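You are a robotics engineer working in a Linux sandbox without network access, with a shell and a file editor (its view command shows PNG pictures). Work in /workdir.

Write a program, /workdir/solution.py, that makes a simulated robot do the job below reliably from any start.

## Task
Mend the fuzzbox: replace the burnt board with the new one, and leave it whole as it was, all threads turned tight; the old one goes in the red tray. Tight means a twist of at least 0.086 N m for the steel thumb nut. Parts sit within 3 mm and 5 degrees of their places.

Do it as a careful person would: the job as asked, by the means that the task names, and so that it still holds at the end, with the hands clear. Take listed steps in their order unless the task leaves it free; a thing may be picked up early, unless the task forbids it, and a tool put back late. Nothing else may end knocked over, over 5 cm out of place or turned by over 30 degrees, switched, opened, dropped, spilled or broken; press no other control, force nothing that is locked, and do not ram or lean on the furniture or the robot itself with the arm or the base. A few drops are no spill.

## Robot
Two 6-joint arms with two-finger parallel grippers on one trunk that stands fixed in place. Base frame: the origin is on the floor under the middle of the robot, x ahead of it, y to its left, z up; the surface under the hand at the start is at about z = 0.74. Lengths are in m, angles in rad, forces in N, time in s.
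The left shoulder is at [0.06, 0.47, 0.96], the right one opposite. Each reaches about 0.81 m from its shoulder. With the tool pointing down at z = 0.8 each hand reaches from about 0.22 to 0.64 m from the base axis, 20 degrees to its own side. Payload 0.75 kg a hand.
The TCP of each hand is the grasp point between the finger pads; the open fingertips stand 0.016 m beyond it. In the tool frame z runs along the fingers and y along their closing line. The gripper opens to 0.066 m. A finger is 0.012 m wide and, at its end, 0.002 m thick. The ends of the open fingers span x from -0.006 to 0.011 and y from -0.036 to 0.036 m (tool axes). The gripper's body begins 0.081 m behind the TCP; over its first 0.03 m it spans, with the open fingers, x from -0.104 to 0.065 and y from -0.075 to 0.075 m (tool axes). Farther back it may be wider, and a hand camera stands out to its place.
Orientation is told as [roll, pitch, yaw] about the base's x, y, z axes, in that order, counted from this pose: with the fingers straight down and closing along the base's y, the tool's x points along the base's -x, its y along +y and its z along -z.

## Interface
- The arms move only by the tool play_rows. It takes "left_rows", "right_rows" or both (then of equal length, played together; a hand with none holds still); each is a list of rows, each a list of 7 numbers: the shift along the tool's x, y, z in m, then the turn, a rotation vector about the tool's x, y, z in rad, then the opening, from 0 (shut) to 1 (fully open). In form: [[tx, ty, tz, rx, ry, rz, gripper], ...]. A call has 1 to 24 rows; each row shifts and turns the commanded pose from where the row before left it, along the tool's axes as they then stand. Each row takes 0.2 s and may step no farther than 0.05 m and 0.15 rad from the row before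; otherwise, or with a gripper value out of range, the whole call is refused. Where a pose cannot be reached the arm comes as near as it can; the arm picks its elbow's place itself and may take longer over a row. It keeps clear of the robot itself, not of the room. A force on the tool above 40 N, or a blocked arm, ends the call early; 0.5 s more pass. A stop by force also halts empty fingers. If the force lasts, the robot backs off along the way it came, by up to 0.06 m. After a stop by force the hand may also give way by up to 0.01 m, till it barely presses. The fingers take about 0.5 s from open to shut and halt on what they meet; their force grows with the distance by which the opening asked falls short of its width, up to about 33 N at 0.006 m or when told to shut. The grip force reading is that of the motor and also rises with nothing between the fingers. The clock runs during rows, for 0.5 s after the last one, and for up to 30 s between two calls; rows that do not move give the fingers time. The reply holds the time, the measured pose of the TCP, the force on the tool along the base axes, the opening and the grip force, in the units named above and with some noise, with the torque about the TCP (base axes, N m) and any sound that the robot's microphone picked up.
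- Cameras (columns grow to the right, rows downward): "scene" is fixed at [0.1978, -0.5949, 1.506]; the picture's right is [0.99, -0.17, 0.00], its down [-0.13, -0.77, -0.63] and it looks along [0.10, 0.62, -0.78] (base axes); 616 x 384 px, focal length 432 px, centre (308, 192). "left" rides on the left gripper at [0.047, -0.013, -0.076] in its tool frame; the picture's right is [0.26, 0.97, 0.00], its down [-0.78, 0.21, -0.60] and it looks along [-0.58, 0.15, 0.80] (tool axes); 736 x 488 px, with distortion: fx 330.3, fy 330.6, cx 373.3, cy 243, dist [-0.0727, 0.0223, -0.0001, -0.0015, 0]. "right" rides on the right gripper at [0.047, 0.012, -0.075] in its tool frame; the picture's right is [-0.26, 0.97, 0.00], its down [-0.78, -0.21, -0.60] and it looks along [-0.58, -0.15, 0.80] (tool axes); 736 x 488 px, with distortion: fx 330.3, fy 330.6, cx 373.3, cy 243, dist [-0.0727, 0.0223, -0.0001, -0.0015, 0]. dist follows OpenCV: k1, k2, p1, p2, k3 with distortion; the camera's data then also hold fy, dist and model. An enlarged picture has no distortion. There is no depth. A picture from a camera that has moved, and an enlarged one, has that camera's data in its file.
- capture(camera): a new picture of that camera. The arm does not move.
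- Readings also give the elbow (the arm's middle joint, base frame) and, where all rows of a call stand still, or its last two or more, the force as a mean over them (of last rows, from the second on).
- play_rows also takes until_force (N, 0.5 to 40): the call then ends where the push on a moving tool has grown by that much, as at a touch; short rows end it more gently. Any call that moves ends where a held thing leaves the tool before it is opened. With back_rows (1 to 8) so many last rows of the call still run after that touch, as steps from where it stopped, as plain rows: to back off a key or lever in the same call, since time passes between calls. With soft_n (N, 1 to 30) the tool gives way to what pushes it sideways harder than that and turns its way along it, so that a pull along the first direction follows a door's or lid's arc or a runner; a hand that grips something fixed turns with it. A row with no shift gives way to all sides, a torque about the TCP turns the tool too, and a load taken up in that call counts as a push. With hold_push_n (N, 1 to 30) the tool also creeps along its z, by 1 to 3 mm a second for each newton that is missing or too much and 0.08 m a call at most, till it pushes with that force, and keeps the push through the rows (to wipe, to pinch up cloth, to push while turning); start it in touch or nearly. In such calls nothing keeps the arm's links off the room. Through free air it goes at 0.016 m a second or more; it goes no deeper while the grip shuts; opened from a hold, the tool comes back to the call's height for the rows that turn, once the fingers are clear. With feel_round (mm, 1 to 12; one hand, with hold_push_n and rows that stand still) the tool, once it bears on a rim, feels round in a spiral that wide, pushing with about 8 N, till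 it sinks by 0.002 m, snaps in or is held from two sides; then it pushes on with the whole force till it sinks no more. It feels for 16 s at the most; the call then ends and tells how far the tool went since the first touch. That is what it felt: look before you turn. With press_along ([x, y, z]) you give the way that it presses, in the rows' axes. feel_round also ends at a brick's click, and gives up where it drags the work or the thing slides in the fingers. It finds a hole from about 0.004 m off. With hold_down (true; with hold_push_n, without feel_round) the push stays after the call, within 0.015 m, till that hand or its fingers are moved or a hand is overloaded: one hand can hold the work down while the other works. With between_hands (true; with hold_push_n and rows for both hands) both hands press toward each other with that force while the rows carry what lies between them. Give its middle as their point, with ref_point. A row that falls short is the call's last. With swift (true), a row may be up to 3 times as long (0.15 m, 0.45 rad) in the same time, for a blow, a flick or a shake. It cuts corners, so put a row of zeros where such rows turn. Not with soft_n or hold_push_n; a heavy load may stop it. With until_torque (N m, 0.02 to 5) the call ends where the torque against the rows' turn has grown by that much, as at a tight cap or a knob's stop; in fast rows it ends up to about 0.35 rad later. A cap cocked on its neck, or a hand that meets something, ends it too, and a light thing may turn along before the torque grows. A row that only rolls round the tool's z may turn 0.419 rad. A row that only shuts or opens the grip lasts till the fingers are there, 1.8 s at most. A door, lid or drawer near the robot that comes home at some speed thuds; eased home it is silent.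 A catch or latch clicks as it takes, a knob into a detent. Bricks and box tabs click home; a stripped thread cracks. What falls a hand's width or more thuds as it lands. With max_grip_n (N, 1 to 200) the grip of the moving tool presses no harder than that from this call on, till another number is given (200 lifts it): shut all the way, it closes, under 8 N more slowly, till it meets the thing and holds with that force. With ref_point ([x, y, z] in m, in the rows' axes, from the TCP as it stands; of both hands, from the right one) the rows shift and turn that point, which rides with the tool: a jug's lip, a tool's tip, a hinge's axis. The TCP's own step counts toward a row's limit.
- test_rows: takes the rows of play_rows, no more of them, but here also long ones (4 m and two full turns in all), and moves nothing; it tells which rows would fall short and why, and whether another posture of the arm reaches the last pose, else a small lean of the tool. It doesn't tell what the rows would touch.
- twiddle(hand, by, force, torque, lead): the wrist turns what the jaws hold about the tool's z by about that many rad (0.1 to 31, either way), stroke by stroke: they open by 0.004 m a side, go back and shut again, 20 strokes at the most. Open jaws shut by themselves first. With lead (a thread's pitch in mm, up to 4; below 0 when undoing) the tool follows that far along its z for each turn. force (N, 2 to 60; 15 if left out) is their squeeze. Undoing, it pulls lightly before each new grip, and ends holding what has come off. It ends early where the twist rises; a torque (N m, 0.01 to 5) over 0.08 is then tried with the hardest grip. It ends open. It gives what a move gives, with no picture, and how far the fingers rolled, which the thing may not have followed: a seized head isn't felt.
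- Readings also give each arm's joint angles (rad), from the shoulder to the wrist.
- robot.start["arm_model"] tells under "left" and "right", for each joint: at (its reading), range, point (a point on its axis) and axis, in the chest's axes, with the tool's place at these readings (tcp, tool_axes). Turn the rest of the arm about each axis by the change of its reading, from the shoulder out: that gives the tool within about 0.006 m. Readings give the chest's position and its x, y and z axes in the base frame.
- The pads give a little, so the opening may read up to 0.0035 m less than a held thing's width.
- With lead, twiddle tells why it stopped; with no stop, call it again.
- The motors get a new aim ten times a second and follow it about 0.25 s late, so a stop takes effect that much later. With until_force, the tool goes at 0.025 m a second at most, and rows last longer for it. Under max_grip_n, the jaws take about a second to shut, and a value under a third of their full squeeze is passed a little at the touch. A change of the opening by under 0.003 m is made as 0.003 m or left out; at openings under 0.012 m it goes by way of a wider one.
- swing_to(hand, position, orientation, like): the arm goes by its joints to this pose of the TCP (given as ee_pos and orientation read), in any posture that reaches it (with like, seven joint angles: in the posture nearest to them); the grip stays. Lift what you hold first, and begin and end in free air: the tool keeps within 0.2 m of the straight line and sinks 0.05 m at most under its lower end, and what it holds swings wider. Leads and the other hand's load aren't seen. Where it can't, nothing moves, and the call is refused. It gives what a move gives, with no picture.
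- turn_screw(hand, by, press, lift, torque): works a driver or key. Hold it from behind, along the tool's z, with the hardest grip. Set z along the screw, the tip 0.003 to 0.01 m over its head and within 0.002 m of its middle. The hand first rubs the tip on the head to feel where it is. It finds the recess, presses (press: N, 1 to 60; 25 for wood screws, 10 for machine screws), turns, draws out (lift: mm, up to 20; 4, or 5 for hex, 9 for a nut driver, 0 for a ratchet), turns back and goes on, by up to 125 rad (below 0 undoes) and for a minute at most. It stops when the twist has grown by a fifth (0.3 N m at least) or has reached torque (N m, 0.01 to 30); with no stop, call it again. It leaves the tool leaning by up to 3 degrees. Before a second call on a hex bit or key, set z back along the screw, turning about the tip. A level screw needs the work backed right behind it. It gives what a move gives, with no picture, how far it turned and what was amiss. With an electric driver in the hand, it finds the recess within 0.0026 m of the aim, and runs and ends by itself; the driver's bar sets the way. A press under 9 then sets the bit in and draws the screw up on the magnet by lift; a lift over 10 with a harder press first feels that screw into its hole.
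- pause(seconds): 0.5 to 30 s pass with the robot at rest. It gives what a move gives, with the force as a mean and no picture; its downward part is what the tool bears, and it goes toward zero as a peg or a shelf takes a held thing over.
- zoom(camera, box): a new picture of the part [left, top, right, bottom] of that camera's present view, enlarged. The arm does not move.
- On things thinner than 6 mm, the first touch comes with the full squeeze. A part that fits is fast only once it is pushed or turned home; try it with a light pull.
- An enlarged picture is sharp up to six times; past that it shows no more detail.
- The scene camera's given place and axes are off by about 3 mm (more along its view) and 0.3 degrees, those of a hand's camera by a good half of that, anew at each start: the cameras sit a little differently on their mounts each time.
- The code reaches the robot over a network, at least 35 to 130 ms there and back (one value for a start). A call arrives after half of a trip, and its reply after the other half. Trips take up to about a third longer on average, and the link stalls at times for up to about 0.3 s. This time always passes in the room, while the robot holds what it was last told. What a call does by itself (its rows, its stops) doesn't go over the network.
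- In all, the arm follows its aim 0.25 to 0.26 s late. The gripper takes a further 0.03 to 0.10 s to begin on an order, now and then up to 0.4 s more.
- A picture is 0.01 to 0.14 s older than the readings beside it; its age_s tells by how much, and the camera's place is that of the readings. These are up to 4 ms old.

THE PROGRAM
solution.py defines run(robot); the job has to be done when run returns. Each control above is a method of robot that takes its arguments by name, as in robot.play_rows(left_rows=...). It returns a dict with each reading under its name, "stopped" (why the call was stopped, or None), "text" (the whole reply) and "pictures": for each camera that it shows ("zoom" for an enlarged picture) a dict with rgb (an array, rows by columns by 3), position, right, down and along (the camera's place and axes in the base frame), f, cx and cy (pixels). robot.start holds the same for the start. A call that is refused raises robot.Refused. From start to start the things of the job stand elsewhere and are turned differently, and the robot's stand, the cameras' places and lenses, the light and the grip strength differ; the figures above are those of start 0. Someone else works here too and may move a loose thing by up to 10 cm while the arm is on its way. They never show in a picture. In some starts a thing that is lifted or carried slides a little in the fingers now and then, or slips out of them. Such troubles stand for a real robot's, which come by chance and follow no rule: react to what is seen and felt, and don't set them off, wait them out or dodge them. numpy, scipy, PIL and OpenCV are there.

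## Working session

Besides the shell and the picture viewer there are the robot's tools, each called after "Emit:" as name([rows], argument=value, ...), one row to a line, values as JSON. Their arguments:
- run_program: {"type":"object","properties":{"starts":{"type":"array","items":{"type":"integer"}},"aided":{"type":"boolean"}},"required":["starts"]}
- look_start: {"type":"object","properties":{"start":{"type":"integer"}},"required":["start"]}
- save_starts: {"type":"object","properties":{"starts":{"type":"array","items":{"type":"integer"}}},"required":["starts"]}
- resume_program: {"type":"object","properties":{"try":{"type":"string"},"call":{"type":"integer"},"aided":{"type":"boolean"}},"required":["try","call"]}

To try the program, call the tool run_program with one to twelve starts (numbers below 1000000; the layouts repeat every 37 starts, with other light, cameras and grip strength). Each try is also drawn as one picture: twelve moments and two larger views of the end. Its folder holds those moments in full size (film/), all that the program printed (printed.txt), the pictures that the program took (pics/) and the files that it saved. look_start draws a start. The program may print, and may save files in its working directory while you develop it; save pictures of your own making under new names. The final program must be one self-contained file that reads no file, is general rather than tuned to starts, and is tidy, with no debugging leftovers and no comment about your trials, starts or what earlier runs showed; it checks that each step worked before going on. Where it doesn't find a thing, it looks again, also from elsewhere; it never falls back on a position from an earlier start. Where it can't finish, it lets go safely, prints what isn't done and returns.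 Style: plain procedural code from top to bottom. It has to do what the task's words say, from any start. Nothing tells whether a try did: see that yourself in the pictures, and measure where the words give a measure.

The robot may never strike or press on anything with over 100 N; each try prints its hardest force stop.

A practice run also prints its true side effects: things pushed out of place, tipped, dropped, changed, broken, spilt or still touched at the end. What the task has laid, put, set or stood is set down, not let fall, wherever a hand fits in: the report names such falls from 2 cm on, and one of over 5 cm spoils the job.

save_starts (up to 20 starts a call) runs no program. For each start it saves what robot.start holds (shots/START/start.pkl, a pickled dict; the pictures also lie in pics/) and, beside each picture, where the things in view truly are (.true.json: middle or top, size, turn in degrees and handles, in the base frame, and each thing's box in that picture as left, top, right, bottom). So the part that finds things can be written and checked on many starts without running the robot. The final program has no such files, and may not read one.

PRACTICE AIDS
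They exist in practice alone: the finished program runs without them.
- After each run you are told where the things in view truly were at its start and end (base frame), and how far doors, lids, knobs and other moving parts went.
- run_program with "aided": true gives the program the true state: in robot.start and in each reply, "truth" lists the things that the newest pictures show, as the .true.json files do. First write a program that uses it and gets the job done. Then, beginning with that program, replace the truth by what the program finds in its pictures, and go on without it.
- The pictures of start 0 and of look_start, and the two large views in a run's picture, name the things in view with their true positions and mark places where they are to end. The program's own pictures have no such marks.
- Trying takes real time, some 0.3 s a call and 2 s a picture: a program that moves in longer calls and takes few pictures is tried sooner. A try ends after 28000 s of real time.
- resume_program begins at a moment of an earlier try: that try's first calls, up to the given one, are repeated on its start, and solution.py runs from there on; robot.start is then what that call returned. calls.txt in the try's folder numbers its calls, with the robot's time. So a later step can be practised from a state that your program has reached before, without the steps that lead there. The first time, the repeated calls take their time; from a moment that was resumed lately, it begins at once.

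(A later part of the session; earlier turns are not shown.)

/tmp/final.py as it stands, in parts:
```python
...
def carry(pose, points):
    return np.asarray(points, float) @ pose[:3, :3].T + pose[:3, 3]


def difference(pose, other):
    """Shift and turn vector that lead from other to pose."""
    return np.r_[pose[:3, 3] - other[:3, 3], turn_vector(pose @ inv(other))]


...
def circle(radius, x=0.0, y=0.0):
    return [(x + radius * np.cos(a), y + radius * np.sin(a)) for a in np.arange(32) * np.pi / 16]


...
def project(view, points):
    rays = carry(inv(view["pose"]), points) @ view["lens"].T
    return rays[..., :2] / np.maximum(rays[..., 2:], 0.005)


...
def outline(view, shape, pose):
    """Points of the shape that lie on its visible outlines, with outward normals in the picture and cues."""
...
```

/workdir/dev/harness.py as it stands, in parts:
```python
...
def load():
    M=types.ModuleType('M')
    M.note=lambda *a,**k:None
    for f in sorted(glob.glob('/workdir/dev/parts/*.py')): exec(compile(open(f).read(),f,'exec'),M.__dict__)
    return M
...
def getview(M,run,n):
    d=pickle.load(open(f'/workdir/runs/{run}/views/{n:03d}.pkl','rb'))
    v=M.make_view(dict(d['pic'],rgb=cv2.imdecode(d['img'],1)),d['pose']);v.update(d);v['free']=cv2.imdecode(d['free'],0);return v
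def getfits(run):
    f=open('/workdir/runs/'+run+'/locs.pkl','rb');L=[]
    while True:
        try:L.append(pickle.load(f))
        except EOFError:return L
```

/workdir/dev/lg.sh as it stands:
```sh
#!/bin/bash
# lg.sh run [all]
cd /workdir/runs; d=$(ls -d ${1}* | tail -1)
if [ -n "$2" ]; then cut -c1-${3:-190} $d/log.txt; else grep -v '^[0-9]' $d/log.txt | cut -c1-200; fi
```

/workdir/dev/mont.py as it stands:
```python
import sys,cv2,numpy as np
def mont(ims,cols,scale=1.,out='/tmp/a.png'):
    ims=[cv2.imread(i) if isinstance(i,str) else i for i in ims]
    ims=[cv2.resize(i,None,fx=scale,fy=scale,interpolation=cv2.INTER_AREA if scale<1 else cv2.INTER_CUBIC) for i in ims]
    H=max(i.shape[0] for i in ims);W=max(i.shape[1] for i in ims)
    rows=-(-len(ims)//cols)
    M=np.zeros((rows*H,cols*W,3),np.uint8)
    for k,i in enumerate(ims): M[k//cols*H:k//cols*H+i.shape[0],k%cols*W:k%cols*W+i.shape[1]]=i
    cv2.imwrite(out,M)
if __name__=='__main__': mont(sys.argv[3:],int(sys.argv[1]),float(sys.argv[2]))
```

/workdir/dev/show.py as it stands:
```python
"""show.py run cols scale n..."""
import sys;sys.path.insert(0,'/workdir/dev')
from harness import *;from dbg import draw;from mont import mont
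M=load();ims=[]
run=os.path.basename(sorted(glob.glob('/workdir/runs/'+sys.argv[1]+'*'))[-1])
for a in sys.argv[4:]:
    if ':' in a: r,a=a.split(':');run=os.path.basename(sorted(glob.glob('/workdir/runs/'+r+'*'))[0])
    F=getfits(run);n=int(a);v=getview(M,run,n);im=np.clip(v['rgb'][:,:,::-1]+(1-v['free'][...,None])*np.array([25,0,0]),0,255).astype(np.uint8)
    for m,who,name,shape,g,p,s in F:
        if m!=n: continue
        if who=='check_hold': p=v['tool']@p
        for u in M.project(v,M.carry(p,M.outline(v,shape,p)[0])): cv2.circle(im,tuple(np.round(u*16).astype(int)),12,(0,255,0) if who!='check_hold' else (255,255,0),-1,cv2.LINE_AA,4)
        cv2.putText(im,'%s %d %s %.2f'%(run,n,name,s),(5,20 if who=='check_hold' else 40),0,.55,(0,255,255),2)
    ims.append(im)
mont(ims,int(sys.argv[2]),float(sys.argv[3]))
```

```bash
cd /workdir/dev; for s in 59 37 39 41 43 46 49 40 42 44 45 48; do echo -n "$s: "; grep -h "see .* burnt" ../runs/036_start$s/log.txt | head -7 | awk '{printf "%s %s %s; ",$2,substr($3,1,2),$7}'; echo; done; ./lg.sh 036_start42 all 170 | sed -n '/^146 /,/^153 /p' | grep -v "look . pause"; A=""; for s in 37 39 49 44; do n=$(grep -h "see .* burnt" ../runs/036_start$s/log.txt | head -1 | awk '{print $2}'); A="$A 036_start$s:$n"; done; python3 show.py 036 2 0.75 $A
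```

```text
59: 510 gl 0.48; 510 gl 0.54; 513 gl 0.26; 513 gl 0.35; 516 sc 0.27; 519 sc 0.48; 522 sc 0.31; 
37: 527 gl 0.32; 527 gl 0.39; 530 gl 0.34; 530 gl 0.37; 533 sc 0.56; 536 sc 0.58; 539 sc 0.30; 
39: 522 gl 0.34; 522 gl 0.35; 525 gl 0.35; 525 gl 0.40; 528 sc 0.46; 531 sc 0.54; 534 sc 0.35; 
41: 528 gl 0.37; 528 gl 0.38; 531 gl 0.33; 531 gl 0.35; 534 sc 0.21; 537 sc 0.29; 546 sc 0.39; 
43: 525 gl 0.39; 525 gl 0.40; 528 gl 0.38; 528 gl 0.33; 531 sc 0.57; 534 sc 0.53; 537 sc 0.32; 
46: 533 gl 0.36; 533 gl 0.38; 536 gl 0.33; 536 gl 0.34; 539 sc 0.24; 542 sc 0.38; 545 sc 0.14; 
49: 510 gl 0.39; 510 gl 0.40; 513 gl 0.31; 513 gl 0.32; 516 sc 0.49; 522 sc 0.47; 525 sc 0.21; 
40: 517 gl 0.47; 517 gl 0.51; 520 gl 0.32; 520 gl 0.44; 523 sc 0.31; 526 sc 0.45; 529 sc 0.31; 
42: 554 gl 0.39; 554 gl 0.39; 557 gl 0.33; 557 gl 0.33; 560 sc 0.20; 563 sc 0.39; 566 sc 0.13; 
44: 539 gl 0.42; 539 gl 0.41; 542 gl 0.42; 542 gl 0.41; 545 sc 0.43; 548 sc 0.39; 551 sc 0.29; 
45: 544 gl 0.33; 544 gl 0.44; 547 gl 0.43; 547 gl 0.41; 550 sc 0.20; 553 sc 0.41; 556 sc 0.20; 
48: 525 gl 0.36; 525 gl 0.42; 528 gl 0.31; 528 gl 0.44; 534 sc 0.35; 543 sc 0.38; 550 gl 0.36; 
  see 147 glimpse fuzzbox sup 0.83 at [402.4 -37.3 782.8] d [ 0.1 -0.1 -0.  -0.   0.   0.1]
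148 209s rest r [385.7 -63.6 879.4] F [ 0  1 -5] Tz 0.04 w 66.0/0
149 212s swing r swing_to [ 301.8 -394.2  974.5] F [5 3 1] Tz -0.1 w 66.0/0
150 swing_to REFUSED it found no way there; nothing moved
TROUBLE take_off_knob it found no way there; nothing moved
151 214s look_from r [ 336.6 -455.6 1002.5] F [-6  1 -2] Tz 0.09 w 66.0/0
154 218s look_from r [ 306.8 -134.4  997. ] F [-7 -8 -4] Tz 0.06 w 66.0/0
157 222s look_from r [ 403.6 -315.1 1007. ] F [7 7 1] Tz -0.14 w 66.0/0
spot the left knob 0.0323345291538885 [ 0.344 -0.204  0.74 ]
160 227s look_from r [386.1 -64.1 848.5] F [-6 -8  1] Tz 0.11 w 66.0/0
  see 162 glimpse fuzzbox sup 0.84 at [402.6 -37.1 782.7] d [ 0.2  0.2 -0.1  0.   0.   0. ]
163 230s rest r [385.3 -64.  881.5] F [ 1  1 -5] Tz 0.1 w 66.0/0
164 232s swing r swing_to [ 301.6 -394.3  975.4] F [5 3 2] Tz -0.05 w 66.0/0
165 234s swing l swing_to [435.6  23.1 884.3] F [-6  6  2] Tz 0.08 w 66.0/0
166 236s hold_box l [435.8  21.2 834.3] F [-6  6  5] Tz 0.06 w 0.0/25
167 238s hold_box l [436.2  20.9 815. ] F [-4  5  4] Tz 0.0 w 0.0/25
168 238s hold_box l [435.5  21.4 806.1] F [-4  5  5] Tz 0.08 w 0.0/25
169 240s hold_box l [435.6  20.6 801.6] F [-4  5  6] Tz 0.08 w 0.0/25
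170 242s hold_box l [435.7  20.2 801.2] F [ 2  0 24] Tz -0.12 w 0.0/25
171 247s look_from r [448.8 -33.4 838.3] F [-4 -3  2] Tz -0.07 w 66.0/0
  see 173 glimpse fuzzbox sup 0.88 at [403.  -37.8 782.5] d [ 0.4 -0.7 -0.2  0.  -0.1  0.1]
174 249s reach_for r [448.9 -32.5 830. ] F [-3 -4  1] Tz -0.08 w 33.0/0
175 250s reach_for r [449.7 -31.5 816.6] F [0 1 3] Tz -0.11 w 33.0/0
176 251s reach_for r [450.2 -30.6 806.8] F [1 1 3] Tz 0.02 w 33.0/0
177 252s reach_for r [449.9 -31.4 800.5] F [1 0 3] Tz 0.05 w 33.0/0
178 253s grasp r [449.4 -31.2 799.6] F [2 3 6] Tz 0.08 w 18.1/32
179 255s unplug r [449.3 -31.  799.5] F [ 0  0 -7] Tz 0.0 w 18.1/32
180 256s unplug r [449.2 -30.9 799.5] F [-6 -6 -9] Tz 0.05 w 18.1/32
181 256s unplug r [449.2 -30.9 799.5] F [  2   2 -10] Tz 0.0 w 18.1/32
182 257s unplug r [449.2 -30.9 799.5] F [  6   8 -11] Tz 0.04 w 18.1/32
183 258s unplug r [449.2 -30.8 799.5] F [ -6  -7 -16] Tz 0.15 w 18.1/32
184 259s unplug r [449.1 -30.7 799.5] F [ -5  -6 -17] Tz 0.03 w 18.1/32
185 259s unplug r [449.2 -30.8 799.5] F [  4   5 -17] Tz 0.0 w 18.1/32
186 260s unplug r [449.2 -30.8 799.5] F [  4   6 -18] Tz 0.01 w 17.9/32
187 261s unplug r [449.2 -30.6 799.6] F [ -1  -1 -20] Tz 0.07 w 17.9/32
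188 262s unplug r [459.1 -18.9 834.2] F [ 0  0 -4] Tz -0.02 w 17.3/32 heard: pop
pulled the left knob 24 True
189 264s lift_off r [449.3 -31.5 822.7] F [0 0 2] Tz 0.04 w 17.3/32
190 267s rest l [434.7  19.8 803. ] F [-3  2  2] Tz 0.09 w 0.0/25
191 271s rest l [408.1 164.8 918.6] F [ 7 -4 -4] Tz 0.09 w 0.0/25
192 274s swing l swing_to [311.2 369.6 970.2] F [ 0 -1 -4] Tz 0.07 w 0.0/25
193 278s set_down r [ 345.4 -215.   793.2] F [1 0 3] Tz 0.01 w 17.3/32
  fit 195 check_hold sup 0.32 d [ 1.  -0.2 -0.1 -0.  -0.   0. ]
   truth cream pedal knob [0.343, -0.214, 0.768] -115.0 1
196 280s set_down r [ 345.5 -212.2  776. ] F [-5 -4  3] Tz -0.06 w 17.3/32
   truth cream pedal knob [0.344, -0.213, 0.753] -115.0 1
197 281s set_down r [ 346.2 -211.5  761.1] F [-4 -5  3] Tz 0.03 w 17.3/32
198 283s set_down r [ 345.8 -210.4  756. ] F [-4 -4  7] Tz -0.02 w 17.3/32
down the left knob [   1.1    2.1   -0.1    5.8   -3.  -216.2]
199 284s let_go r [ 345.7 -210.5  756. ] F [ 2  0 -1] Tz 0.03 w 17.3/32
200 285s let_go r [ 345.8 -210.6  756.1] F [ 0  0 -3] Tz 0.03 w 31.3/0
201 286s withdraw r [ 346.6 -210.8  792.9] F [ 0  0 -6] Tz 0.0 w 31.3/0
===== 3 take_off_knob the right knob
202 290s look_from r [ 334.5 -453.3 1001. ] F [-6  0 -3] Tz 0.06 w 66.0/0
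205 294s look_from r [ 305.5 -132.2  995. ] F [ -6 -10  -3] Tz 0.07 w 66.0/0
208 298s look_from r [ 401.7 -315.2 1007.3] F [7 5 1] Tz -0.05 w 66.0/0
spot the right knob 0.028562599817042924 [ 0.416 -0.204  0.74 ]
211 303s look_from r [389.1 -64.7 848.1] F [-3 -4  2] Tz 0.06 w 66.0/0
  see 213 glimpse fuzzbox sup 0.84 at [403.1 -37.  782.8] d [ 0.1  0.8  0.3 -0.   0.   0.4]
214 306s rest r [388.2 -64.2 881.8] F [ 1  0 -4] Tz 0.05 w 66.0/0
215 308s swing r swing_to [ 301.1 -395.2  973.7] F [6 3 2] Tz -0.06 w 66.0/0
216 311s swing l swing_to [415.1 -26.1 882.3] F [-4  9  2] Tz -0.04 w 0.0/25
217 313s hold_box l [414.3 -28.8 831.9] F [-4  7  5] Tz -0.1 w 0.0/26
218 314s hold_box l [413.9 -29.4 812.8] F [-4  8  4] Tz -0.02 w 0.0/25
219 315s hold_box l [413.7 -28.6 803.1] F [-4  6  5] Tz -0.08 w 0.0/25
220 316s hold_box l [415.8 -29.3 799.5] F [-5  8  6] Tz -0.01 w 0.0/25
221 319s hold_box l [415.6 -29.8 798.7] F [ 5 -8 23] Tz -0.01 w 0.0/25
222 323s look_from r [447.1 -79.2 840.8] F [0 2 3] Tz -0.06 w 66.0/0
  see 224 glimpse fuzzbox sup 0.75 at [403.2 -37.5 782.9] d [ 0.1 -0.4  0.   0.1 -0.1  0.1]
  see 224 glimpse fuzzbox sup 0.75 at [403.2 -37.5 782.9] d [ 0.1 -0.4  0.   0.1 -0.   0.1]
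225 325s reach_for r [445.9 -79.5 830.7] F [2 1 3] Tz -0.05 w 33.0/0
226 327s reach_for r [446.4 -80.2 816.3] F [0 0 2] Tz 0.07 w 33.0/0
227 328s reach_for r [445.3 -79.4 805.9] F [-1 -1  3] Tz -0.04 w 33.0/0
228 329s reach_for r [444.3 -78.8 800.5] F [2 1 1] Tz -0.08 w 33.0/0
229 330s grasp r [444.6 -78.9 800.3] F [2 2 5] Tz -0.11 w 18.3/32
230 331s unplug r [444.5 -78.7 800.1] F [10 11 -4] Tz -0.03 w 18.3/32
231 332s unplug r [444.5 -78.7 800.2] F [ -2  -1 -10] Tz -0.01 w 18.3/32
232 333s unplug r [444.5 -78.6 800.2] F [ -2  -2 -10] Tz 0.0 w 18.3/32
233 334s unplug r [444.4 -78.6 800.1] F [  2   3 -14] Tz 0.01 w 18.3/32
234 334s unplug r [444.4 -78.6 800.1] F [ 11  13 -11] Tz 0.0 w 18.3/32
235 335s unplug r [444.5 -78.5 800.1] F [  1   2 -17] Tz 0.02 w 18.3/32
236 336s unplug r [444.4 -78.5 800.2] F [  5   7 -19] Tz 0.03 w 18.3/32
237 337s unplug r [444.3 -78.4 800.2] F [  4   5 -19] Tz 0.05 w 18.2/32
238 338s unplug r [444.1 -78.5 800.4] F [ -2  -2 -22] Tz 0.0 w 18.2/32
239 338s unplug r [452.6 -70.3 828.9] F [ 0  1 -4] Tz -0.04 w 17.3/32 heard: pop
pulled the right knob 24 True
240 340s lift_off r [444.3 -79.6 825.3] F [-8 -8  0] Tz 0.03 w 17.3/32
241 343s rest l [414.8 -29.  799. ] F [-2  4  0] Tz -0.06 w 0.0/24
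242 347s rest l [362.7  96.5 914.9] F [ 3 -7 -4] Tz 0.02 w 0.0/25
243 350s swing l swing_to [310.9 366.5 970.8] F [ 0  0 -5] Tz -0.04 w 0.0/25
244 353s set_down r [ 420.4 -218.7  793.6] F [0 1 3] Tz -0.06 w 17.3/32
  fit 246 check_hold sup 0.37 d [ 1.9 -0.2  0.1 -0.  -0.1  0. ]
   truth cream pedal knob [0.415, -0.214, 0.767] -121.0 1
247 355s set_down r [ 419.9 -214.3  775. ] F [-5 -4  3] Tz 0.11 w 17.3/32
   truth cream pedal knob [0.415, -0.215, 0.753] -121.0 1
248 357s set_down r [ 420.1 -214.7  761.4] F [-5 -4  3] Tz 0.02 w 17.3/32
249 358s set_down r [ 419.6 -213.8  756.6] F [-3 -2  8] Tz -0.06 w 17.3/32
down the right knob [   0.4    1.3    0.6    2.3   -0.8 -272.1]
250 359s let_go r [ 419.5 -213.7  756.5] F [ 2  1 -1] Tz -0.02 w 17.3/32
251 360s let_go r [ 419.4 -213.5  756.5] F [ 0  1 -3] Tz 0.02 w 31.3/0
252 362s withdraw r [ 419.8 -213.6  792.2] F [ 0  0 -5] Tz -0.01 w 31.3/0
===== 4 take_off_nut the left nut
253 364s rest r [ 420.1 -214.6  883.9] F [ 0  0 -5] Tz -0.04 w 31.3/0
254 365s swing r swing_to [ 301.5 -393.4  973. ] F [5 3 1] Tz -0.1 w 31.3/0
255 367s look_from l [ 356.3  427.7 1002.9] F [-8  0 -3] Tz -0.08 w 66.0/0
258 372s look_from l [ 306.1  109.3 1002.6] F [-8 10 -4] Tz -0.05 w 66.0/0
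261 376s look_from l [ 411.1  286.9 1002.7] F [10 -7  2] Tz 0.1 w 66.0/0
spot the left nut 0.032225412347713644 [0.34  0.128 0.74 ]
264 381s look_from l [370.  -12.4 850.7] F [-9 14  0] Tz -0.09 w 66.0/0
  see 266 glimpse fuzzbox sup 0.81 at [402.9 -36.9 783.1] d [-0.2  0.6  0.2  0.1 -0.  -0.1]
267 384s look_from l [402.9  12.5 847.4] F [ 1 -2  3] Tz 0.11 w 66.0/0
  see 269 glimpse fuzzbox sup 0.89 at [403.1 -37.1 782.4] d [ 0.2 -0.3 -0.7 -0.  -0.  -0.1]
270 386s reach_for l [397.3   9.1 833.1] F [-6  9  1] Tz 0.06 w 35.0/0
271 387s reach_for l [397.9   9.1 819.5] F [-1  1  3] Tz -0.04 w 35.0/0
272 389s reach_for l [400.4   9.4 810.6] F [ 2 -4  3] Tz -0.04 w 35.0/0
273 390s reach_for l [399.8   9.8 804.9] F [ 2 -4  3] Tz 0.06 w 35.0/0
274 391s wind_back l [400.1   9.8 804.9] F [ 2 -3  0] Tz -0.05 w 42.0/0
275 393s wind_back l [399.6  10.8 803. ] F [ 1 -2  2] Tz 0.04 w 42.0/0
  see 277 glimpse fuzzbox sup 0.90 at [403.1 -37.1 782.6] d [ 0.  -0.   0.2 -0.  -0.1  0.1]
278 395s wind_back l [399.1  11.1 802. ] F [ 5 -8  0] Tz 0.02 w 42.0/0
279 396s wind_back l [398.1  12.1 803.8] F [-2  3 -1] Tz -0.07 w 42.0/0
280 397s wind_back l [399.5   9.2 804.6] F [ 2 -3 -2] Tz -0.08 w 42.0/0
   wind [ 0.3 -0.8 -0.  -3.8  0.1  0.5] 0.0
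281 398s wind_back l [399.6   9.  804.7] F [ 3 -2  0] Tz -0.01 w 19.2/32
282 399s wind_back l [399.6   9.  804.6] F [-7  9  2] Tz -0.04 w 19.2/32
283 402s screw l [399.    8.5 805. ] F [ 3 -4  6] Tz -0.07 w 19.2/32
284 404s wind_back l [398.9   8.6 805.2] F [-7  8 -6] Tz 0.12 w 19.2/32
285 404s wind_back l [399.6   6.5 805.4] F [ 11 -15  -3] Tz 0.07 w 42.3/0
286 408s wind_back l [399.6   6.8 807.6] F [ 2 -3 -2] Tz 0.06 w 42.3/0
  see 288 glimpse fuzzbox sup 0.89 at [403.  -37.5 782.4] d [-0.1 -0.4 -0.2 -0.  -0.1  0.1]
289 410s wind_back l [397.7  10.6 804.6] F [-10  13   1] Tz 0.07 w 42.3/0
290 411s wind_back l [398.5   9.2 804.7] F [-8  9  0] Tz -0.03 w 42.3/0
   wind [-0.4 -0.5 -0.4  1.1 -0.7 -2.8] 0.7
291 412s wind_back l [399.5   9.1 804.6] F [-9 13  0] Tz -0.07 w 19.4/32
292 413s wind_back l [399.6   8.9 804.5] F [ 6 -9  7] Tz 0.06 w 19.4/32
293 416s screw l [398.7   8.3 805.1] F [-3  4  5] Tz -0.07 w 19.2/32
294 418s wind_back l [398.7   8.2 805.2] F [ 10 -13  -1] Tz 0.09 w 19.2/32
295 419s wind_back l [399.5   6.3 805.5] F [  8 -10  -3] Tz 0.04 w 42.3/0
296 422s wind_back l [399.6   8.4 805.8] F [ 0  1 -3] Tz 0.06 w 42.3/0
  see 298 glimpse fuzzbox sup 0.87 at [402.9 -37.5 782.8] d [-0.1  0.   0.3 -0.  -0.1  0. ]
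299 424s wind_back l [398.    8.7 807. ] F [-8 11 -1] Tz -0.05 w 42.3/0
300 425s wind_back l [399.8   9.5 807.1] F [-5  6  2] Tz -0.05 w 42.3/0
301 426s wind_back l [399.9  10.6 806.8] F [-8 11  1] Tz 0.04 w 42.3/0
302 426s wind_back l [400.4   8.1 806.6] F [ 6 -6  2] Tz 0.12 w 42.3/0
   wind [  1.6  -1.6   0.4 -10.2  -5.    1.2] 1.4
303 428s wind_back l [399.6   8.5 806. ] F [1 0 3] Tz 0.06 w 19.4/32
304 429s wind_back l [399.6   8.6 805.9] F [ 4 -4  6] Tz 0.0 w 19.4/32
305 432s screw l [398.5   7.8 806.7] F [-5  5  5] Tz -0.09 w 19.4/32
306 433s wind_back l [398.4   7.8 806.8] F [ 6 -8 -4] Tz 0.1 w 19.4/32
307 434s wind_back l [398.4   7.7 807. ] F [ 5 -8 -3] Tz -0.05 w 42.4/0
308 438s wind_back l [399.3   7.2 808.3] F [ 0 -2 -2] Tz 0.12 w 42.4/0
  see 310 glimpse fuzzbox sup 0.89 at [402.5 -37.9 782.5] d [-0.4 -0.4 -0.3 -0.  -0.1  0.1]
311 440s wind_back l [395.9  11.1 807. ] F [-3  3  0] Tz 0.04 w 42.4/0
312 441s wind_back l [398.    8.9 806.8] F [-4  4  0] Tz -0.07 w 42.4/0
   wind [-0.2 -0.5  0.3 -1.4 -2.8 -3.3] 2.1
313 442s wind_back l [398.1   9.1 806.8] F [-7  8  1] Tz -0.09 w 19.4/32
314 443s wind_back l [398.1   9.1 806.7] F [-5  6  5] Tz 0.05 w 19.4/32
315 446s screw l [398.1   8.9 807.4] F [-2  2  8] Tz -0.15 w 19.4/32
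316 448s wind_back l [398.    8.9 807.5] F [-4  4 -5] Tz 0.04 w 19.4/32
317 449s wind_back l [399.4   6.8 810.7] F [ 3 -5 -1] Tz -0.03 w 42.4/0
318 452s wind_back l [399.9   6.1 810. ] F [  8 -11  -1] Tz 0.12 w 42.4/0
  see 320 glimpse fuzzbox sup 0.91 at [402.6 -38.  782.7] d [ 0.1 -0.2  0.2 -0.  -0.1  0. ]
321 454s wind_back l [398.    8.6 806.8] F [ 4 -6  0] Tz 0.11 w 42.4/0
   wind [-0.3 -0.5 -0.7 -2.4 -1.2 -2.3] 2.8
322 455s wind_back l [398.3   8.7 806.7] F [  7 -11   0] Tz 0.0 w 19.4/32
323 456s wind_back l [398.2   8.7 806.6] F [-4  6  5] Tz 0.03 w 19.4/32
324 459s screw l [398.2   8.7 807.2] F [ 2 -1  8] Tz -0.13 w 19.4/32
325 461s wind_back l [397.9   8.8 807.6] F [-6  9 -4] Tz 0.01 w 19.4/32
326 462s wind_back l [398.    8.8 808.5] F [-5  6 -2] Tz 0.01 w 42.4/0
327 465s wind_back l [399.5   7.5 810.6] F [ 0 -2 -2] Tz 0.07 w 42.4/0
  see 329 glimpse fuzzbox sup 0.90 at [403.  -38.  782.7] d [ 0.3  0.   0.  -0.1 -0.1  0.1]
330 467s wind_back l [397.9   8.5 810.4] F [-2  2  1] Tz 0.07 w 42.4/0
331 468s wind_back l [399.5   8.6 808.7] F [ 2 -4  2] Tz -0.07 w 42.4/0
332 469s wind_back l [397.8  11.1 806.3] F [-8 11  2] Tz -0.06 w 42.4/0
333 470s wind_back l [399.    9.7 806.7] F [-8 11  0] Tz -0.1 w 42.4/0
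   wind [ 0.4  0.5 -1.5  1.2  3.1  7.4] 3.5
334 471s wind_back l [399.2   9.  807.2] F [-3  3  0] Tz -0.1 w 19.4/32
335 472s wind_back l [399.2   9.  807.2] F [-6  7  3] Tz 0.03 w 19.4/32
336 476s screw l [398.6   8.4 807.8] F [ 1 -1  7] Tz -0.07 w 19.4/32
337 477s wind_back l [398.7   8.2 809.5] F [-12  14  -5] Tz 0.08 w 19.4/32
338 478s wind_back l [399.8   5.9 810.4] F [ 3 -5 -2] Tz 0.0 w 42.4/0
339 481s wind_back l [400.7   6.4 810.8] F [ 4 -6 -2] Tz 0.08 w 42.4/0
  see 341 glimpse fuzzbox sup 0.88 at [402.8 -36.9 782.5] d [-0.1  1.1 -0.2 -0.1  0.  -0.3]
342 484s wind_back l [399.2   8.4 807.6] F [ 11 -15  -3] Tz -0.05 w 42.4/0
343 484s wind_back l [398.  10. 808.] F [ 11 -15  -3] Tz 0.06 w 42.4/0
   wind [-0.7 -0.3 -0.7 -1.1  1.6  1.6] 4.2
344 486s wind_back l [397.2  10.9 808.1] F [ 0 -1 -1] Tz -0.04 w 19.4/32
345 487s wind_back l [397.2  11.  807.9] F [-1  1  3] Tz 0.08 w 19.4/32
346 490s screw l [397.1  11.1 808.4] F [0 0 5] Tz -0.07 w 19.4/32
347 492s wind_back l [397.   11.7 809.2] F [-4  5  0] Tz 0.03 w 19.4/32
348 493s wind_back l [396.7  12.  810. ] F [-4  5 -3] Tz 0.01 w 42.4/0
349 496s wind_back l [398.   10.1 811.8] F [ 2 -4 -2] Tz 0.08 w 42.4/0
  see 351 glimpse fuzzbox sup 0.91 at [402.1 -36.  782.8] d [-0.8  1.   0.3 -0.1 -0.1  0.4]
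352 498s wind_back l [397.8  10.9 809.1] F [ 12 -15  -3] Tz -0.08 w 42.4/0
   wind [ 0.2 -0.3 -0.3 -2.7 -4.  -0.7] 4.9
353 499s wind_back l [397.5  10.9 809.1] F [  9 -13  -1] Tz 0.04 w 19.2/32
< truncated lines 209-846 >
...0.09 w 42.4/0
971 1428s wind_back r [379.2 -83.6 805.8] F [-1 -2 -3] Tz -0.04 w 42.4/0
  see 973 glimpse fuzzbox sup 0.79 at [395.3 -17.2 782.7] d [-0.3 -0.5 -0.2 -0.1 -0.2 -0.4]
974 1430s wind_back r [378.8 -84.2 802.7] F [ 6  8 -4] Tz 0.0 w 42.4/0
975 1430s wind_back r [377.9 -85.6 802.9] F [ 7  9 -4] Tz -0.05 w 42.4/0
   wind [-0.9 -0.3 -0.1 -1.2 -0.1  0.3] 3.2
976 1431s wind_back r [377.5 -85.9 803.1] F [3 4 1] Tz -0.01 w 19.4/32
977 1432s wind_back r [377.6 -86.1 803.1] F [1 2 4] Tz -0.1 w 19.4/32
978 1438s screw r until_torque=0.08 [377.4 -86.9 802.7] F [2 4 4] Tz 0.13 w 19.4/32
979 1439s wind_back r [377.2 -86.8 803. ] F [-1 -2  0] Tz -0.1 w 19.4/32
980 1440s wind_back r [376.7 -86.4 803.2] F [ 0  0 -4] Tz -0.06 w 42.4/0
981 1443s wind_back r [378.2 -86.4 804. ] F [ 1  2 -2] Tz -0.08 w 42.4/0
  see 983 glimpse fuzzbox sup 0.80 at [394.5 -18.  782.5] d [-0.8 -0.9 -0.2 -0.1 -0.1 -0.2]
984 1445s wind_back r [379.4 -85.2 804.2] F [4 4 1] Tz 0.05 w 42.4/0
985 1446s wind_back r [377.5 -85.9 801.7] F [4 4 0] Tz 0.04 w 42.4/0
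   wind [-0.2  0.2 -0.4  1.8 -2.4 -1.1] 2.5
986 1447s wind_back r [377.5 -86.  801.6] F [0 0 0] Tz 0.09 w 19.4/33
987 1448s wind_back r [377.5 -86.1 801.6] F [4 5 6] Tz -0.05 w 19.4/32
988 1453s screw r until_torque=0.08 [377.5 -86.2 801.1] F [-1 -1  2] Tz 0.16 w 19.4/33
989 1454s wind_back r [377.5 -86.2 801. ] F [-1  1 -5] Tz -0.1 w 19.4/32
990 1455s wind_back r [377.5 -86.4 801.2] F [ 0  0 -3] Tz -0.02 w 42.4/0
991 1458s wind_back r [377.  -86.6 802.2] F [ 2  3 -3] Tz -0.08 w 42.4/0
  see 993 glimpse fuzzbox sup 0.80 at [394.8 -18.2 782.7] d [ 0.4 -0.2  0.2 -0.  -0.2 -0. ]
   wind [-0.7 -0.6  0.7 -0.7  3.7  0. ] 1.8
994 1460s wind_back r [377.3 -86.4 802.5] F [1 1 0] Tz -0.02 w 19.4/32
995 1462s wind_back r [377.4 -86.6 802.6] F [4 6 6] Tz -0.06 w 19.4/32
996 1471s screw r until_torque=0.08 [377.5 -86.3 802.3] F [4 4 4] Tz 0.1 w 19.4/32
997 1476s screw r until_torque=0.08 [377.5 -86.7 802. ] F [2 1 3] Tz 0.15 w 19.2/32
998 1481s screw r until_torque=0.08 [377.3 -86.8 801.8] F [3 3 3] Tz 0.04 w 19.2/32
999 1482s wind_back r [377.1 -86.7 801.7] F [4 5 1] Tz 0.0 w 19.2/32
1000 1483s wind_back r [377.2 -86.7 801.8] F [ 4  5 -3] Tz -0.05 w 42.3/0
1001 1486s wind_back r [377.1 -86.8 802.6] F [ 1  2 -3] Tz -0.1 w 42.3/0
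  see 1003 glimpse fuzzbox sup 0.81 at [394.6 -18.3 782.8] d [-0.2 -0.1  0.2 -0.1 -0.1 -0.1]
1004 1488s wind_back r [378.7 -86.2 802.7] F [3 4 0] Tz 0.03 w 42.3/0
1005 1489s wind_back r [378.4 -87.2 801.5] F [ 0 -2  3] Tz 0.06 w 42.3/0
1006 1490s wind_back r [376.9 -87.4 799.6] F [-3 -6  1] Tz 0.1 w 42.3/0
1007 1491s wind_back r [377.  -86.  799.4] F [2 2 0] Tz -0.07 w 42.3/0
   wind [-0.8  0.3 -1.6  0.7  3.8  1.4] 1.1
1008 1492s wind_back r [377.2 -85.9 799.4] F [3 3 0] Tz 0.04 w 19.4/32
1009 1493s wind_back r [377.3 -85.9 799.4] F [2 2 4] Tz -0.05 w 19.4/32
1010 1503s screw r until_torque=0.08 [377.2 -86.1 799.1] F [0 0 2] Tz 0.11 w 19.4/32
1011 1508s screw r until_torque=0.08 [377.  -86.1 798.9] F [ 0 -1  2] Tz 0.03 w 19.2/32
1012 1516s screw r until_torque=0.08 [376.8 -86.  798.3] F [-3 -4  0] Tz 0.08 w 19.2/32
1013 1517s wind_back r [376.7 -86.  798.2] F [-1  0 -5] Tz 0.09 w 19.2/32
1014 1518s wind_back r [376.4 -86.5 798.5] F [ 0  1 -4] Tz 0.0 w 42.3/0
1015 1522s wind_back r [378.2 -84.6 800.1] F [ 4  5 -3] Tz -0.03 w 42.3/0
  see 1017 glimpse fuzzbox sup 0.83 at [394.3 -17.9 782.8] d [-0.4  0.4 -0.  -0.1 -0.2 -0.2]
1018 1524s wind_back r [377.7 -86.3 799.9] F [ 6  5 -3] Tz 0.08 w 42.3/0
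   wind [ 0.5 -0.5 -0.4 -0.2  1.6 -7.4] 0.4
1019 1525s wind_back r [377.4 -86.6 799.9] F [ 5  6 -1] Tz 0.06 w 19.2/32
1020 1526s wind_back r [377.5 -86.7 800. ] F [5 5 5] Tz -0.06 w 19.2/32
1021 1535s screw r until_torque=0.08 [377.1 -87.3 799.7] F [2 1 3] Tz 0.15 w 19.2/32
1022 1541s screw r until_torque=0.08 [376.7 -86.9 799.4] F [4 4 5] Tz 0.24 w 19.2/32
   truth fuzzbox case [0.392, -0.044, 0.769] -95.0 0
   truth new board [0.373, -0.043, 0.759] -95.0 0
1023 1546s screw r until_torque=0.08 [375.2 -85.5 798.5] F [1 2 1] Tz 0.09 w 0.0/22 stopped in row 18 (right hand): the held thing left the tool; the commanded pose is no
TROUBLE tighten the right hand was stopped: stopped in row 18 (right hand): the held thing left the tool; the commanded pose is now the measured one
1024 1547s let_go r [374.9 -85.5 798.8] F [-4 -5 -1] Tz -0.08 w 0.0/22
1025 1548s let_go r [374.4 -85.2 798.8] F [-3 -4  0] Tz -0.01 w 14.0/0
1026 1550s withdraw r [374.2 -85.8 830.1] F [-1  0 -5] Tz 0.0 w 14.0/0
1027 1551s swing l swing_to [311.9 368.8 976.3] F [ 0 -1  0] Tz -0.01 w 33.4/0
1028 1552s rest r [374.3 -87.3 880.2] F [ 1  0 -5] Tz 0.01 w 14.0/0
1029 1555s swing r swing_to [ 300.5 -393.3  975.3] F [6 3 0] Tz -0.08 w 14.0/0
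1030 1559s look_from r [377.4 -48.8 852. ] F [ -8 -11   0] Tz -0.08 w 66.0/0
  see 1032 glimpse fuzzbox sup 0.27 at [390.8 -15.5 782.8] d [-3.4  2.4  0.   0.   0.   5.7]
  see 1032 glimpse fuzzbox sup 0.81 at [389.8 -33.  782.7] d [ -4.4 -15.1  -0.1  -0.1   0.    5.6]
1033 1562s look_from r [ 380.5 -102.9  842.3] F [-2 -3  1] Tz 0.03 w 66.0/0
  see 1035 glimpse fuzzbox sup 0.73 at [389.4 -33.6 783.1] d [-0.5 -0.6  0.5  0.1 -0.  -0. ]
  see 1035 glimpse fuzzbox sup 0.73 at [389.4 -33.6 783.1] d [-0.5 -0.6  0.5  0.1 -0.  -0. ]
1036 1564s reach_for r [ 379.5 -102.6  832.8] F [2 1 3] Tz 0.12 w 35.0/0
1037 1566s reach_for r [ 377.2 -102.1  818.3] F [1 0 3] Tz 0.08 w 35.0/0
1038 1567s reach_for r [ 377.1 -101.8  808. ] F [1 0 2] Tz -0.03 w 35.0/0
1039 1568s reach_for r [ 377.5 -103.9  800.1] F [0 1 3] Tz -0.05 w 35.0/0
1040 1569s wind_back r [ 377.1 -105.7  797.9] F [-2 -1  1] Tz 0.0 w 42.0/0
1041 1571s wind_back r [ 378.4 -108.   797.9] F [-3 -4  1] Tz -0.01 w 42.0/0
  see 1043 glimpse fuzzbox sup 0.87 at [389.5 -33.  782.7] d [ 0.1  0.6 -0.4 -0.  -0.2 -0.1]
1044 1573s wind_back r [ 376.  -104.6  797.6] F [-2 -4 -1] Tz 0.07 w 42.0/0
1045 1574s wind_back r [ 378.2 -101.1  802.3] F [ 5  5 -4] Tz -0.07 w 42.0/0
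1046 1575s wind_back r [ 376.  -102.7  802.6] F [ 0  2 -1] Tz -0.05 w 42.0/0
1047 1576s wind_back r [ 378.1 -102.3  801.7] F [-3 -2  2] Tz 0.02 w 42.0/0
   wind [ 0.8  0.5  1.5  4.2 -3.   4.5] 0.4
1048 1578s wind_back r [ 378.5 -102.1  801.2] F [-3 -3  2] Tz 0.03 w 19.4/32
1049 1578s wind_back r [ 378.5 -102.3  801.3] F [4 6 8] Tz 0.05 w 19.4/32
1050 1580s screw r until_torque=0.08 [ 378.3 -102.3  801.2] F [-3 -5 -2] Tz -0.2 w 19.4/32 stopped in row 3 (right hand): the torque grew by the amount asked; the command
stop {'until_torque': 0.08} 3.0407551240742903 0.1521718244261936
1051 1580s let_go r [ 378.3 -102.3  801.2] F [-4 -4  0] Tz -0.14 w 19.2/32
1052 1581s let_go r [ 379.2 -102.3  801. ] F [1 3 0] Tz -0.08 w 33.3/0
1053 1583s withdraw r [ 378.7 -103.2  834.8] F [ 0  0 -5] Tz -0.06 w 33.3/0
1054 1584s swing r swing_to [ 377.1 -106.5  845.8] F [ 0  0 -4] Tz 0.09 w 33.3/0
1055 1589s look_from r [ 377.3 -103.5  848.2] F [1 0 2] Tz 0.06 w 66.0/0
1056 1590s look_from r [ 377.  -103.9  839.7] F [2 1 4] Tz 0.01 w 66.0/0
  see 1058 glimpse fuzzbox sup 0.72 at [389.4 -33.5 782.9] d [-0.  -0.4  0.2  0.1 -0.1  0. ]
  see 1058 glimpse fuzzbox sup 0.72 at [389.4 -33.5 782.9] d [-0.  -0.4  0.2  0.1 -0.1  0. ]
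1059 1593s reach_for r [ 377.6 -102.5  830.2] F [0 2 3] Tz -0.05 w 35.0/0
1060 1594s reach_for r [ 378.6 -102.8  817. ] F [0 1 3] Tz -0.08 w 35.0/0
1061 1595s reach_for r [ 377.  -104.3  805.7] F [0 2 3] Tz -0.01 w 35.0/0
1062 1596s reach_for r [ 376.4 -103.9  798.9] F [-1  0  2] Tz -0.06 w 35.0/0
1063 1597s wind_back r [ 376.7 -103.1  798.3] F [2 1 2] Tz -0.07 w 42.0/0
1064 1598s wind_back r [ 376.8 -103.1  798.1] F [0 1 2] Tz 0.14 w 42.0/0
  see 1066 glimpse fuzzbox sup 0.70 at [389.3 -33.6 783. ] d [-0.1 -0.2  0.1  0.1 -0.3 -0.1]
  see 1066 glimpse fuzzbox sup 0.72 at [389.3 -33.6 783.1] d [-0.1 -0.2  0.2  0.1 -0.3 -0. ]
1067 1600s wind_back r [ 376.5 -104.5  798.3] F [ 0  0 -1] Tz 0.03 w 42.0/0
1068 1601s wind_back r [ 378.1 -103.7  800.3] F [-1  0 -3] Tz 0.08 w 42.0/0
   wind [ 1.  -0.2 -0.3 -2.8  0.2 -0.5] 0.4
1069 1602s wind_back r [ 377.8 -103.2  800.4] F [ 3  4 -1] Tz 0.04 w 20.7/32
1070 1603s wind_back r [ 377.9 -103.3  800.5] F [ 0 -1  3] Tz 0.03 w 20.7/32
1071 1605s screw r until_torque=0.172 [ 377.9 -103.2  800.4] F [1 1 1] Tz -0.05 w 20.7/32 stopped in row 4 (right hand): the torque grew by the amount asked; the commande
stop {'until_torque': 0.172} 2.977364339767495 0.0633907843067952
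1072 1606s screw r [ 378.4 -102.9  800.5] F [4 4 2] Tz 0.33 w 20.8/32
1073 1607s let_go r [ 378.4 -102.9  800.5] F [5 5 4] Tz -0.04 w 20.8/31
1074 1608s let_go r [ 379.  -103.3  800.5] F [1 1 0] Tz -0.09 w 34.8/0
1075 1610s withdraw r [ 378.6 -103.8  833.9] F [ 1  1 -4] Tz -0.05 w 34.8/0
1076 1610s swing l swing_to [312.1 368.9 976.1] F [0 0 0] Tz 0.02 w 33.4/0
1077 1612s rest r [ 378.2 -104.8  881.2] F [ 0  0 -4] Tz -0.05 w 34.8/0
1078 1614s swing r swing_to [ 301.8 -393.3  974.3] F [6 3 0] Tz -0.11 w 34.8/0
===== 15 plug_in the left knob
1079 1616s look_from r [ 326.3 -221.7  836.8] F [0 1 3] Tz -0.09 w 65.8/0
  see 1081 glimpse left knob sup 0.79 at [ 344.2 -202.3  740.2] d [-0.9 -0.3  0.2 -0.  -0.  -0. ]
1082 1620s look_from r [ 347.5 -214.   798.7] F [2 2 3] Tz -0.01 w 65.8/0
  see 1084 glimpse left knob sup 0.70 at [ 344.5 -202.7  740.3] d [ 0.3 -0.4  0.1 -0.   0.   0. ]
  see 1084 glimpse left knob sup 0.70 at [ 344.5 -202.7  740.3] d [ 0.3 -0.4  0.1 -0.   0.   0. ]
1085 1623s reach_for r [ 344.8 -213.7  786. ] F [0 0 3] Tz -0.03 w 32.8/0
1086 1624s reach_for r [ 343.8 -213.   772.5] F [-1 -2  4] Tz 0.05 w 32.8/0
1087 1625s reach_for r [ 343.4 -213.1  762.6] F [-3 -2  3] Tz -0.05 w 32.8/0
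1088 1626s reach_for r [ 346.  -210.8  757.3] F [0 1 4] Tz -0.05 w 32.8/0
1089 1627s grasp r [ 345.8 -211.8  756.7] F [0 2 4] Tz -0.04 w 17.3/32
1090 1629s pick_up r [ 346.6 -212.2  778.9] F [ 2  3 -5] Tz 0.02 w 17.3/32
1091 1632s sight_seat r [448.3  -9.  847.6] F [-4 -5  2] Tz -0.11 w 17.3/32
  fit 1093 check_hold sup 0.61 d [ 0.1 -0.5 -0.  -0.   0.5  0. ]
  see 1093 glimpse fuzzbox sup 0.81 at [390.9 -34.6 783.8] d [ 1.5 -1.   0.7 -0.1  0.   0.7]
  fit 1093 sight_seat sup 0.71 d [-0.4  0.9 -0.  -0.  -0.   0. ]
1094 1635s lower_in r [436.6 -23.8 834.5] F [1 0 4] Tz 0.08 w 17.3/32
1095 1636s lower_in r [437.7 -24.6 826.7] F [1 1 3] Tz 0.09 w 17.3/32
1096 1638s lower_in r [437.4 -24.6 820. ] F [2 1 3] Tz 0.05 w 17.3/32
1097 1639s lower_in r [436.3 -24.5 816.2] F [-6 -8  2] Tz -0.07 w 17.3/32
aim the left knob [-0.2 -0.7 14.9 -3.7  3.2 -3.4] [0. 0. 0.]
1098 1642s lower_in r [436.3 -24.  801.8] F [2 1 6] Tz -0.06 w 17.3/32
   over seat 0.4 [-0.1 -0.3  0.4 -6.4 -1.1  0.8]
1099 1643s push_home r [436.3 -24.2 801.8] F [-3 -4 11] Tz 0.01 w 17.3/32
   push 13 0.4
1100 1644s push_home r [436.2 -24.2 801.8] F [-1 -1 14] Tz -0.07 w 17.3/32
   push 16 0.4
1101 1645s push_home r [436.3 -24.3 801.7] F [ 3  4 17] Tz -0.02 w 17.3/32
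   push 19 0.4
1102 1646s push_home r [436.5 -24.6 800.8] F [-3 -4 18] Tz -0.04 w 17.3/32 heard: snap
   push 22 -0.6
1103 1648s let_go r [436.2 -24.6 800.5] F [-2 -3 -3] Tz -0.02 w 17.3/32
1104 1649s let_go r [436.5 -24.4 799.8] F [ 3  5 -1] Tz 0.02 w 31.3/0
1105 1651s withdraw r [436.  -24.2 832.5] F [ 0  1 -4] Tz -0.06 w 31.3/0
===== 16 plug_in the right knob
1106 1654s look_from r [ 396.7 -221.4  836.6] F [1 2 2] Tz -0.09 w 66.0/0
  see 1108 glimpse right knob sup 0.81 at [ 416.3 -202.5  740.2] d [-0.1  0.2  0.2  0.  -0.  -0. ]
1109 1658s look_from r [ 420.2 -216.7  797.4] F [ 0 -1  3] Tz 0.04 w 66.0/0
  see 1111 glimpse right knob sup 0.83 at [ 416.1 -202.9  740.4] d [-0.2 -0.4  0.1 -0.  -0.  -0. ]
1112 1660s reach_for r [ 420.1 -215.6  787.6] F [ 0 -1  2] Tz 0.05 w 33.0/0
1113 1661s reach_for r [ 418.6 -214.8  772.4] F [-1 -2  3] Tz 0.05 w 33.0/0
1114 1662s reach_for r [ 419.  -214.   763.6] F [1 1 2] Tz 0.02 w 33.0/0
1115 1664s reach_for r [ 417.2 -214.4  758. ] F [1 0 2] Tz -0.04 w 33.0/0
1116 1664s grasp r [ 417.1 -214.5  757.3] F [-2 -1  6] Tz -0.04 w 17.2/32
1117 1666s pick_up r [ 415.4 -215.6  776.5] F [ 0  1 -6] Tz -0.07 w 17.2/32
1118 1669s sight_seat r [447.4 -57.6 849.3] F [-1 -1  3] Tz -0.05 w 17.2/32
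  fit 1120 check_hold sup 0.53 d [-0.3 -0.4 -0.1 -0.   0.2 -0. ]
  see 1120 glimpse fuzzbox sup 0.78 at [390.3 -35.  783.4] d [-0.5 -0.4 -0.4  0.1  0.   0.1]
  see 1120 glimpse fuzzbox sup 0.78 at [390.3 -35.  783.4] d [-0.5 -0.4 -0.4  0.1  0.   0.1]
  fit 1120 sight_seat sup 0.65 d [-0.5  0.7  0.  -0.  -0.   0. ]
1121 1672s lower_in r [432.9 -73.5 833.7] F [0 2 3] Tz -0.05 w 17.2/32
1122 1673s lower_in r [432.  -73.8 825.4] F [-1 -1  2] Tz -0.08 w 17.2/32
1123 1674s lower_in r [433.  -74.2 821.8] F [2 2 3] Tz -0.06 w 17.2/32
1124 1675s lower_in r [433.  -74.1 817.5] F [0 1 3] Tz -0.06 w 17.2/32
aim the right knob [ 0.4 -0.1 15.8  0.1 -0.5 -2.7] [0. 0. 0.]
1125 1679s lower_in r [431.9 -74.5 802.3] F [-5 -5  6] Tz -0.01 w 17.2/32
   over seat 0.7 [-0.5 -0.5  0.7  5.7 -2.  -0. ]
1126 1680s push_home r [431.9 -74.4 802.2] F [ 7  8 12] Tz 0.02 w 17.2/32
   push 13 0.6
1127 1681s push_home r [431.8 -74.5 802.2] F [-2 -2 14] Tz -0.02 w 17.2/32
   push 16 0.6
1128 1681s push_home r [431.8 -74.7 802.1] F [ 5  7 17] Tz -0.09 w 17.2/31
   push 19 0.6
1129 1682s push_home r [431.8 -74.8 802.1] F [ 5  4 19] Tz -0.06 w 17.2/32
   push 22 0.6
1130 1683s push_home r [432.1 -75.  801.5] F [ 2  0 22] Tz -0.01 w 17.2/32 heard: snap
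   push 25 -0.0
1131 1685s let_go r [431.7 -74.7 801.1] F [8 9 0] Tz -0.05 w 17.2/32
1132 1686s let_go r [431.3 -74.5 800.9] F [ 2  2 -2] Tz -0.06 w 31.1/0
1133 1688s withdraw r [430.2 -75.4 835. ] F [ 1  1 -5] Tz -0.05 w 31.1/0
===== 17 put_back_box the fuzzbox
1134 1690s look_from r [377.5 -60.4 852.7] F [-3 -5  3] Tz 0.06 w 66.0/0
  see 1136 glimpse fuzzbox sup 0.82 at [390.2 -34.1 782.6] d [-0.1  0.9 -0.8  0.   0.  -0.4]
1137 1694s look_from r [366.9 -43.9 844.4] F [0 2 3] Tz -0.08 w 66.0/0
  see 1139 glimpse fuzzbox sup 0.78 at [390.5 -33.9 782.7] d [ 0.3  0.2  0.1 -0.  -0.  -0. ]
  see 1139 glimpse fuzzbox sup 0.78 at [390.5 -33.9 782.7] d [ 0.3  0.2  0.1 -0.  -0.  -0. ]
1140 1696s reach_for r [368.5 -43.4 832. ] F [-8 -9  1] Tz 0.08 w 27.0/0
1141 1698s reach_for r [368.4 -44.8 817.9] F [0 1 3] Tz 0.06 w 27.0/0
1142 1699s reach_for r [368.3 -44.7 808.2] F [-1  0  3] Tz 0.01 w 27.0/0
1143 1700s reach_for r [367.5 -43.8 801.5] F [-1  0  2] Tz -0.03 w 27.0/0
1144 1701s grasp r [367.1 -44.3 800.1] F [-3 -2  3] Tz -0.07 w 12.1/32
   truth new board [0.395, -0.046, 0.759] -90.0 0
1145 1704s shift_box r [389.1 -47.2 800.5] F [-3 -2  8] Tz -0.14 w 12.1/32
1146 1705s let_go r [389.  -47.3 800.4] F [ 1  2 -1] Tz 0.02 w 12.1/32
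1147 1706s let_go r [389.  -47.2 800.4] F [3 3 0] Tz 0.01 w 26.1/0
1148 1708s withdraw r [389.  -46.7 834.4] F [ 2  2 -4] Tz 0.07 w 26.1/0
1149 1710s look_from r [396.3 -64.1 852.9] F [1 1 2] Tz 0.07 w 66.0/0
  see 1151 glimpse fuzzbox sup 0.83 at [411.8 -34.5 782.6] d [-0.4 -0.7 -0.4  0.  -0.1 -0.4]
1152 1713s rest r [395.8 -65.2 882. ] F [ 1  1 -4] Tz 0.12 w 66.0/0
1153 1715s swing r swing_to [ 301.8 -392.5  976.9] F [6 4 1] Tz -0.09 w 66.0/0
```

View /tmp/a.png

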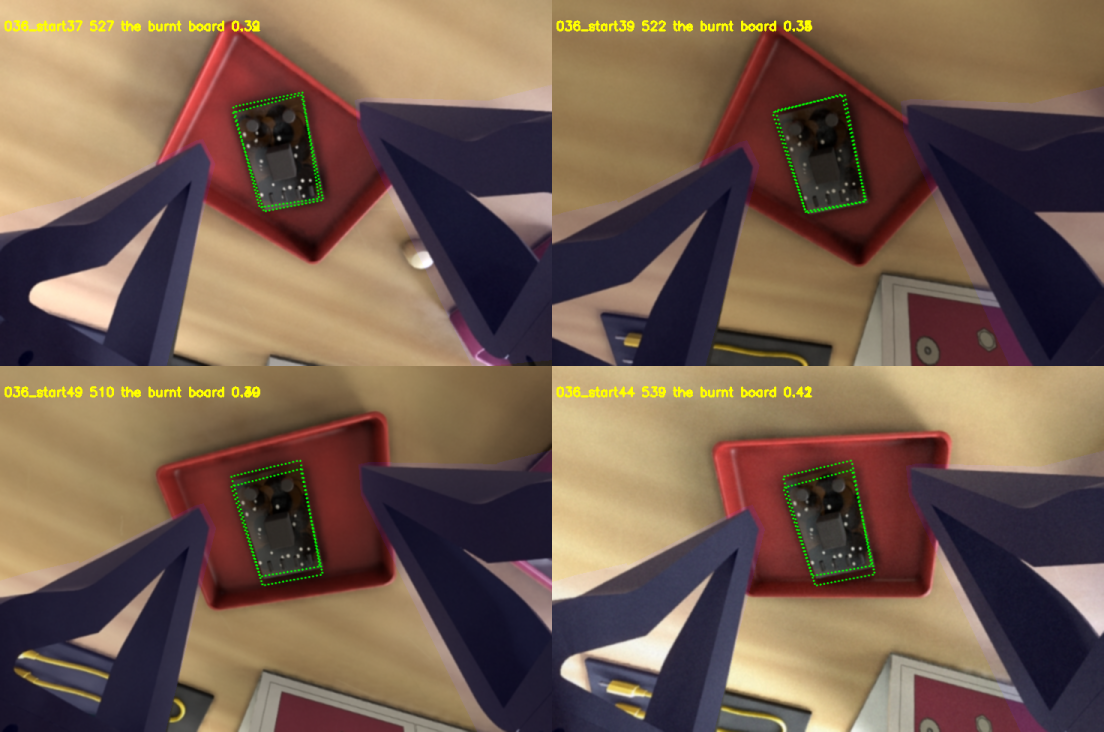

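```bash
cd /workdir/dev; cat > rng.sh <<'E'
#!/bin/bash
# rng.sh run from to [width]
cd /workdir/runs; awk -v a=$2 -v b=$3 '/^[0-9]/{n=$1+0} n>=a&&n<=b' $(ls -d ${1}* | tail -1)/log.txt | grep -v "look . pause" | cut -c1-${4:-130} | head -${5:-60}
E
chmod +x rng.sh; cat > /tmp/b.py <<'E'
import sys;sys.path.insert(0,'/workdir/dev')
from harness import *
from mont import mont
M=load();ims=[]
for s in (37,39,49,44,59,41):
    run='036_start%d'%s
    n,who,name,shape,g,p,sup=[f for f in getfits(run) if f[2]=='the burnt board' and f[1]=='glimpse'][0]
    v=getview(M,run,n);p,sup=M.fit(v,M.BURNT_BOARD,g,[.005,.005,.01,.004,.004,.05]);print(s,round(sup,2),(M.difference(p,g)*1e3).round(1))
    c=M.project(v,g[:3,3]).astype(int);im=cv2.resize(np.clip(v['rgb'][c[1]-100:c[1]+100,c[0]-80:c[0]+80,::-1]*2,0,255).astype(np.uint8),None,fx=2.5,fy=2.5)
    for u in M.project(v,M.carry(p,M.outline(v,M.BURNT_BOARD,p)[0])): cv2.circle(im,tuple(np.round(((u-c+[80,100])*2.5+.75)*16).astype(int)),14,(0,255,0),-1,cv2.LINE_AA,4)
    ims.append(im)
mont(ims[:3],3,1)
E
python3 /tmp/b.py
```

```text
37 0.33 [-1.1  0.3 -0.7  0.2 -0.2 -7.3]
39 0.35 [ -1.4  -1.7  -0.5   0.1  -0.2 -36.2]
49 0.41 [  0.   -1.3  -1.2   0.2  -0.2 -33.4]
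44 0.4 [  0.1  -1.   -0.5   0.1  -0.1 -31.7]
59 0.43 [-0.4  1.2 -0.2 -0.1  0.1 -9.4]
41 0.38 [ -1.2  -1.2  -0.5  -0.    0.  -31.6]
```

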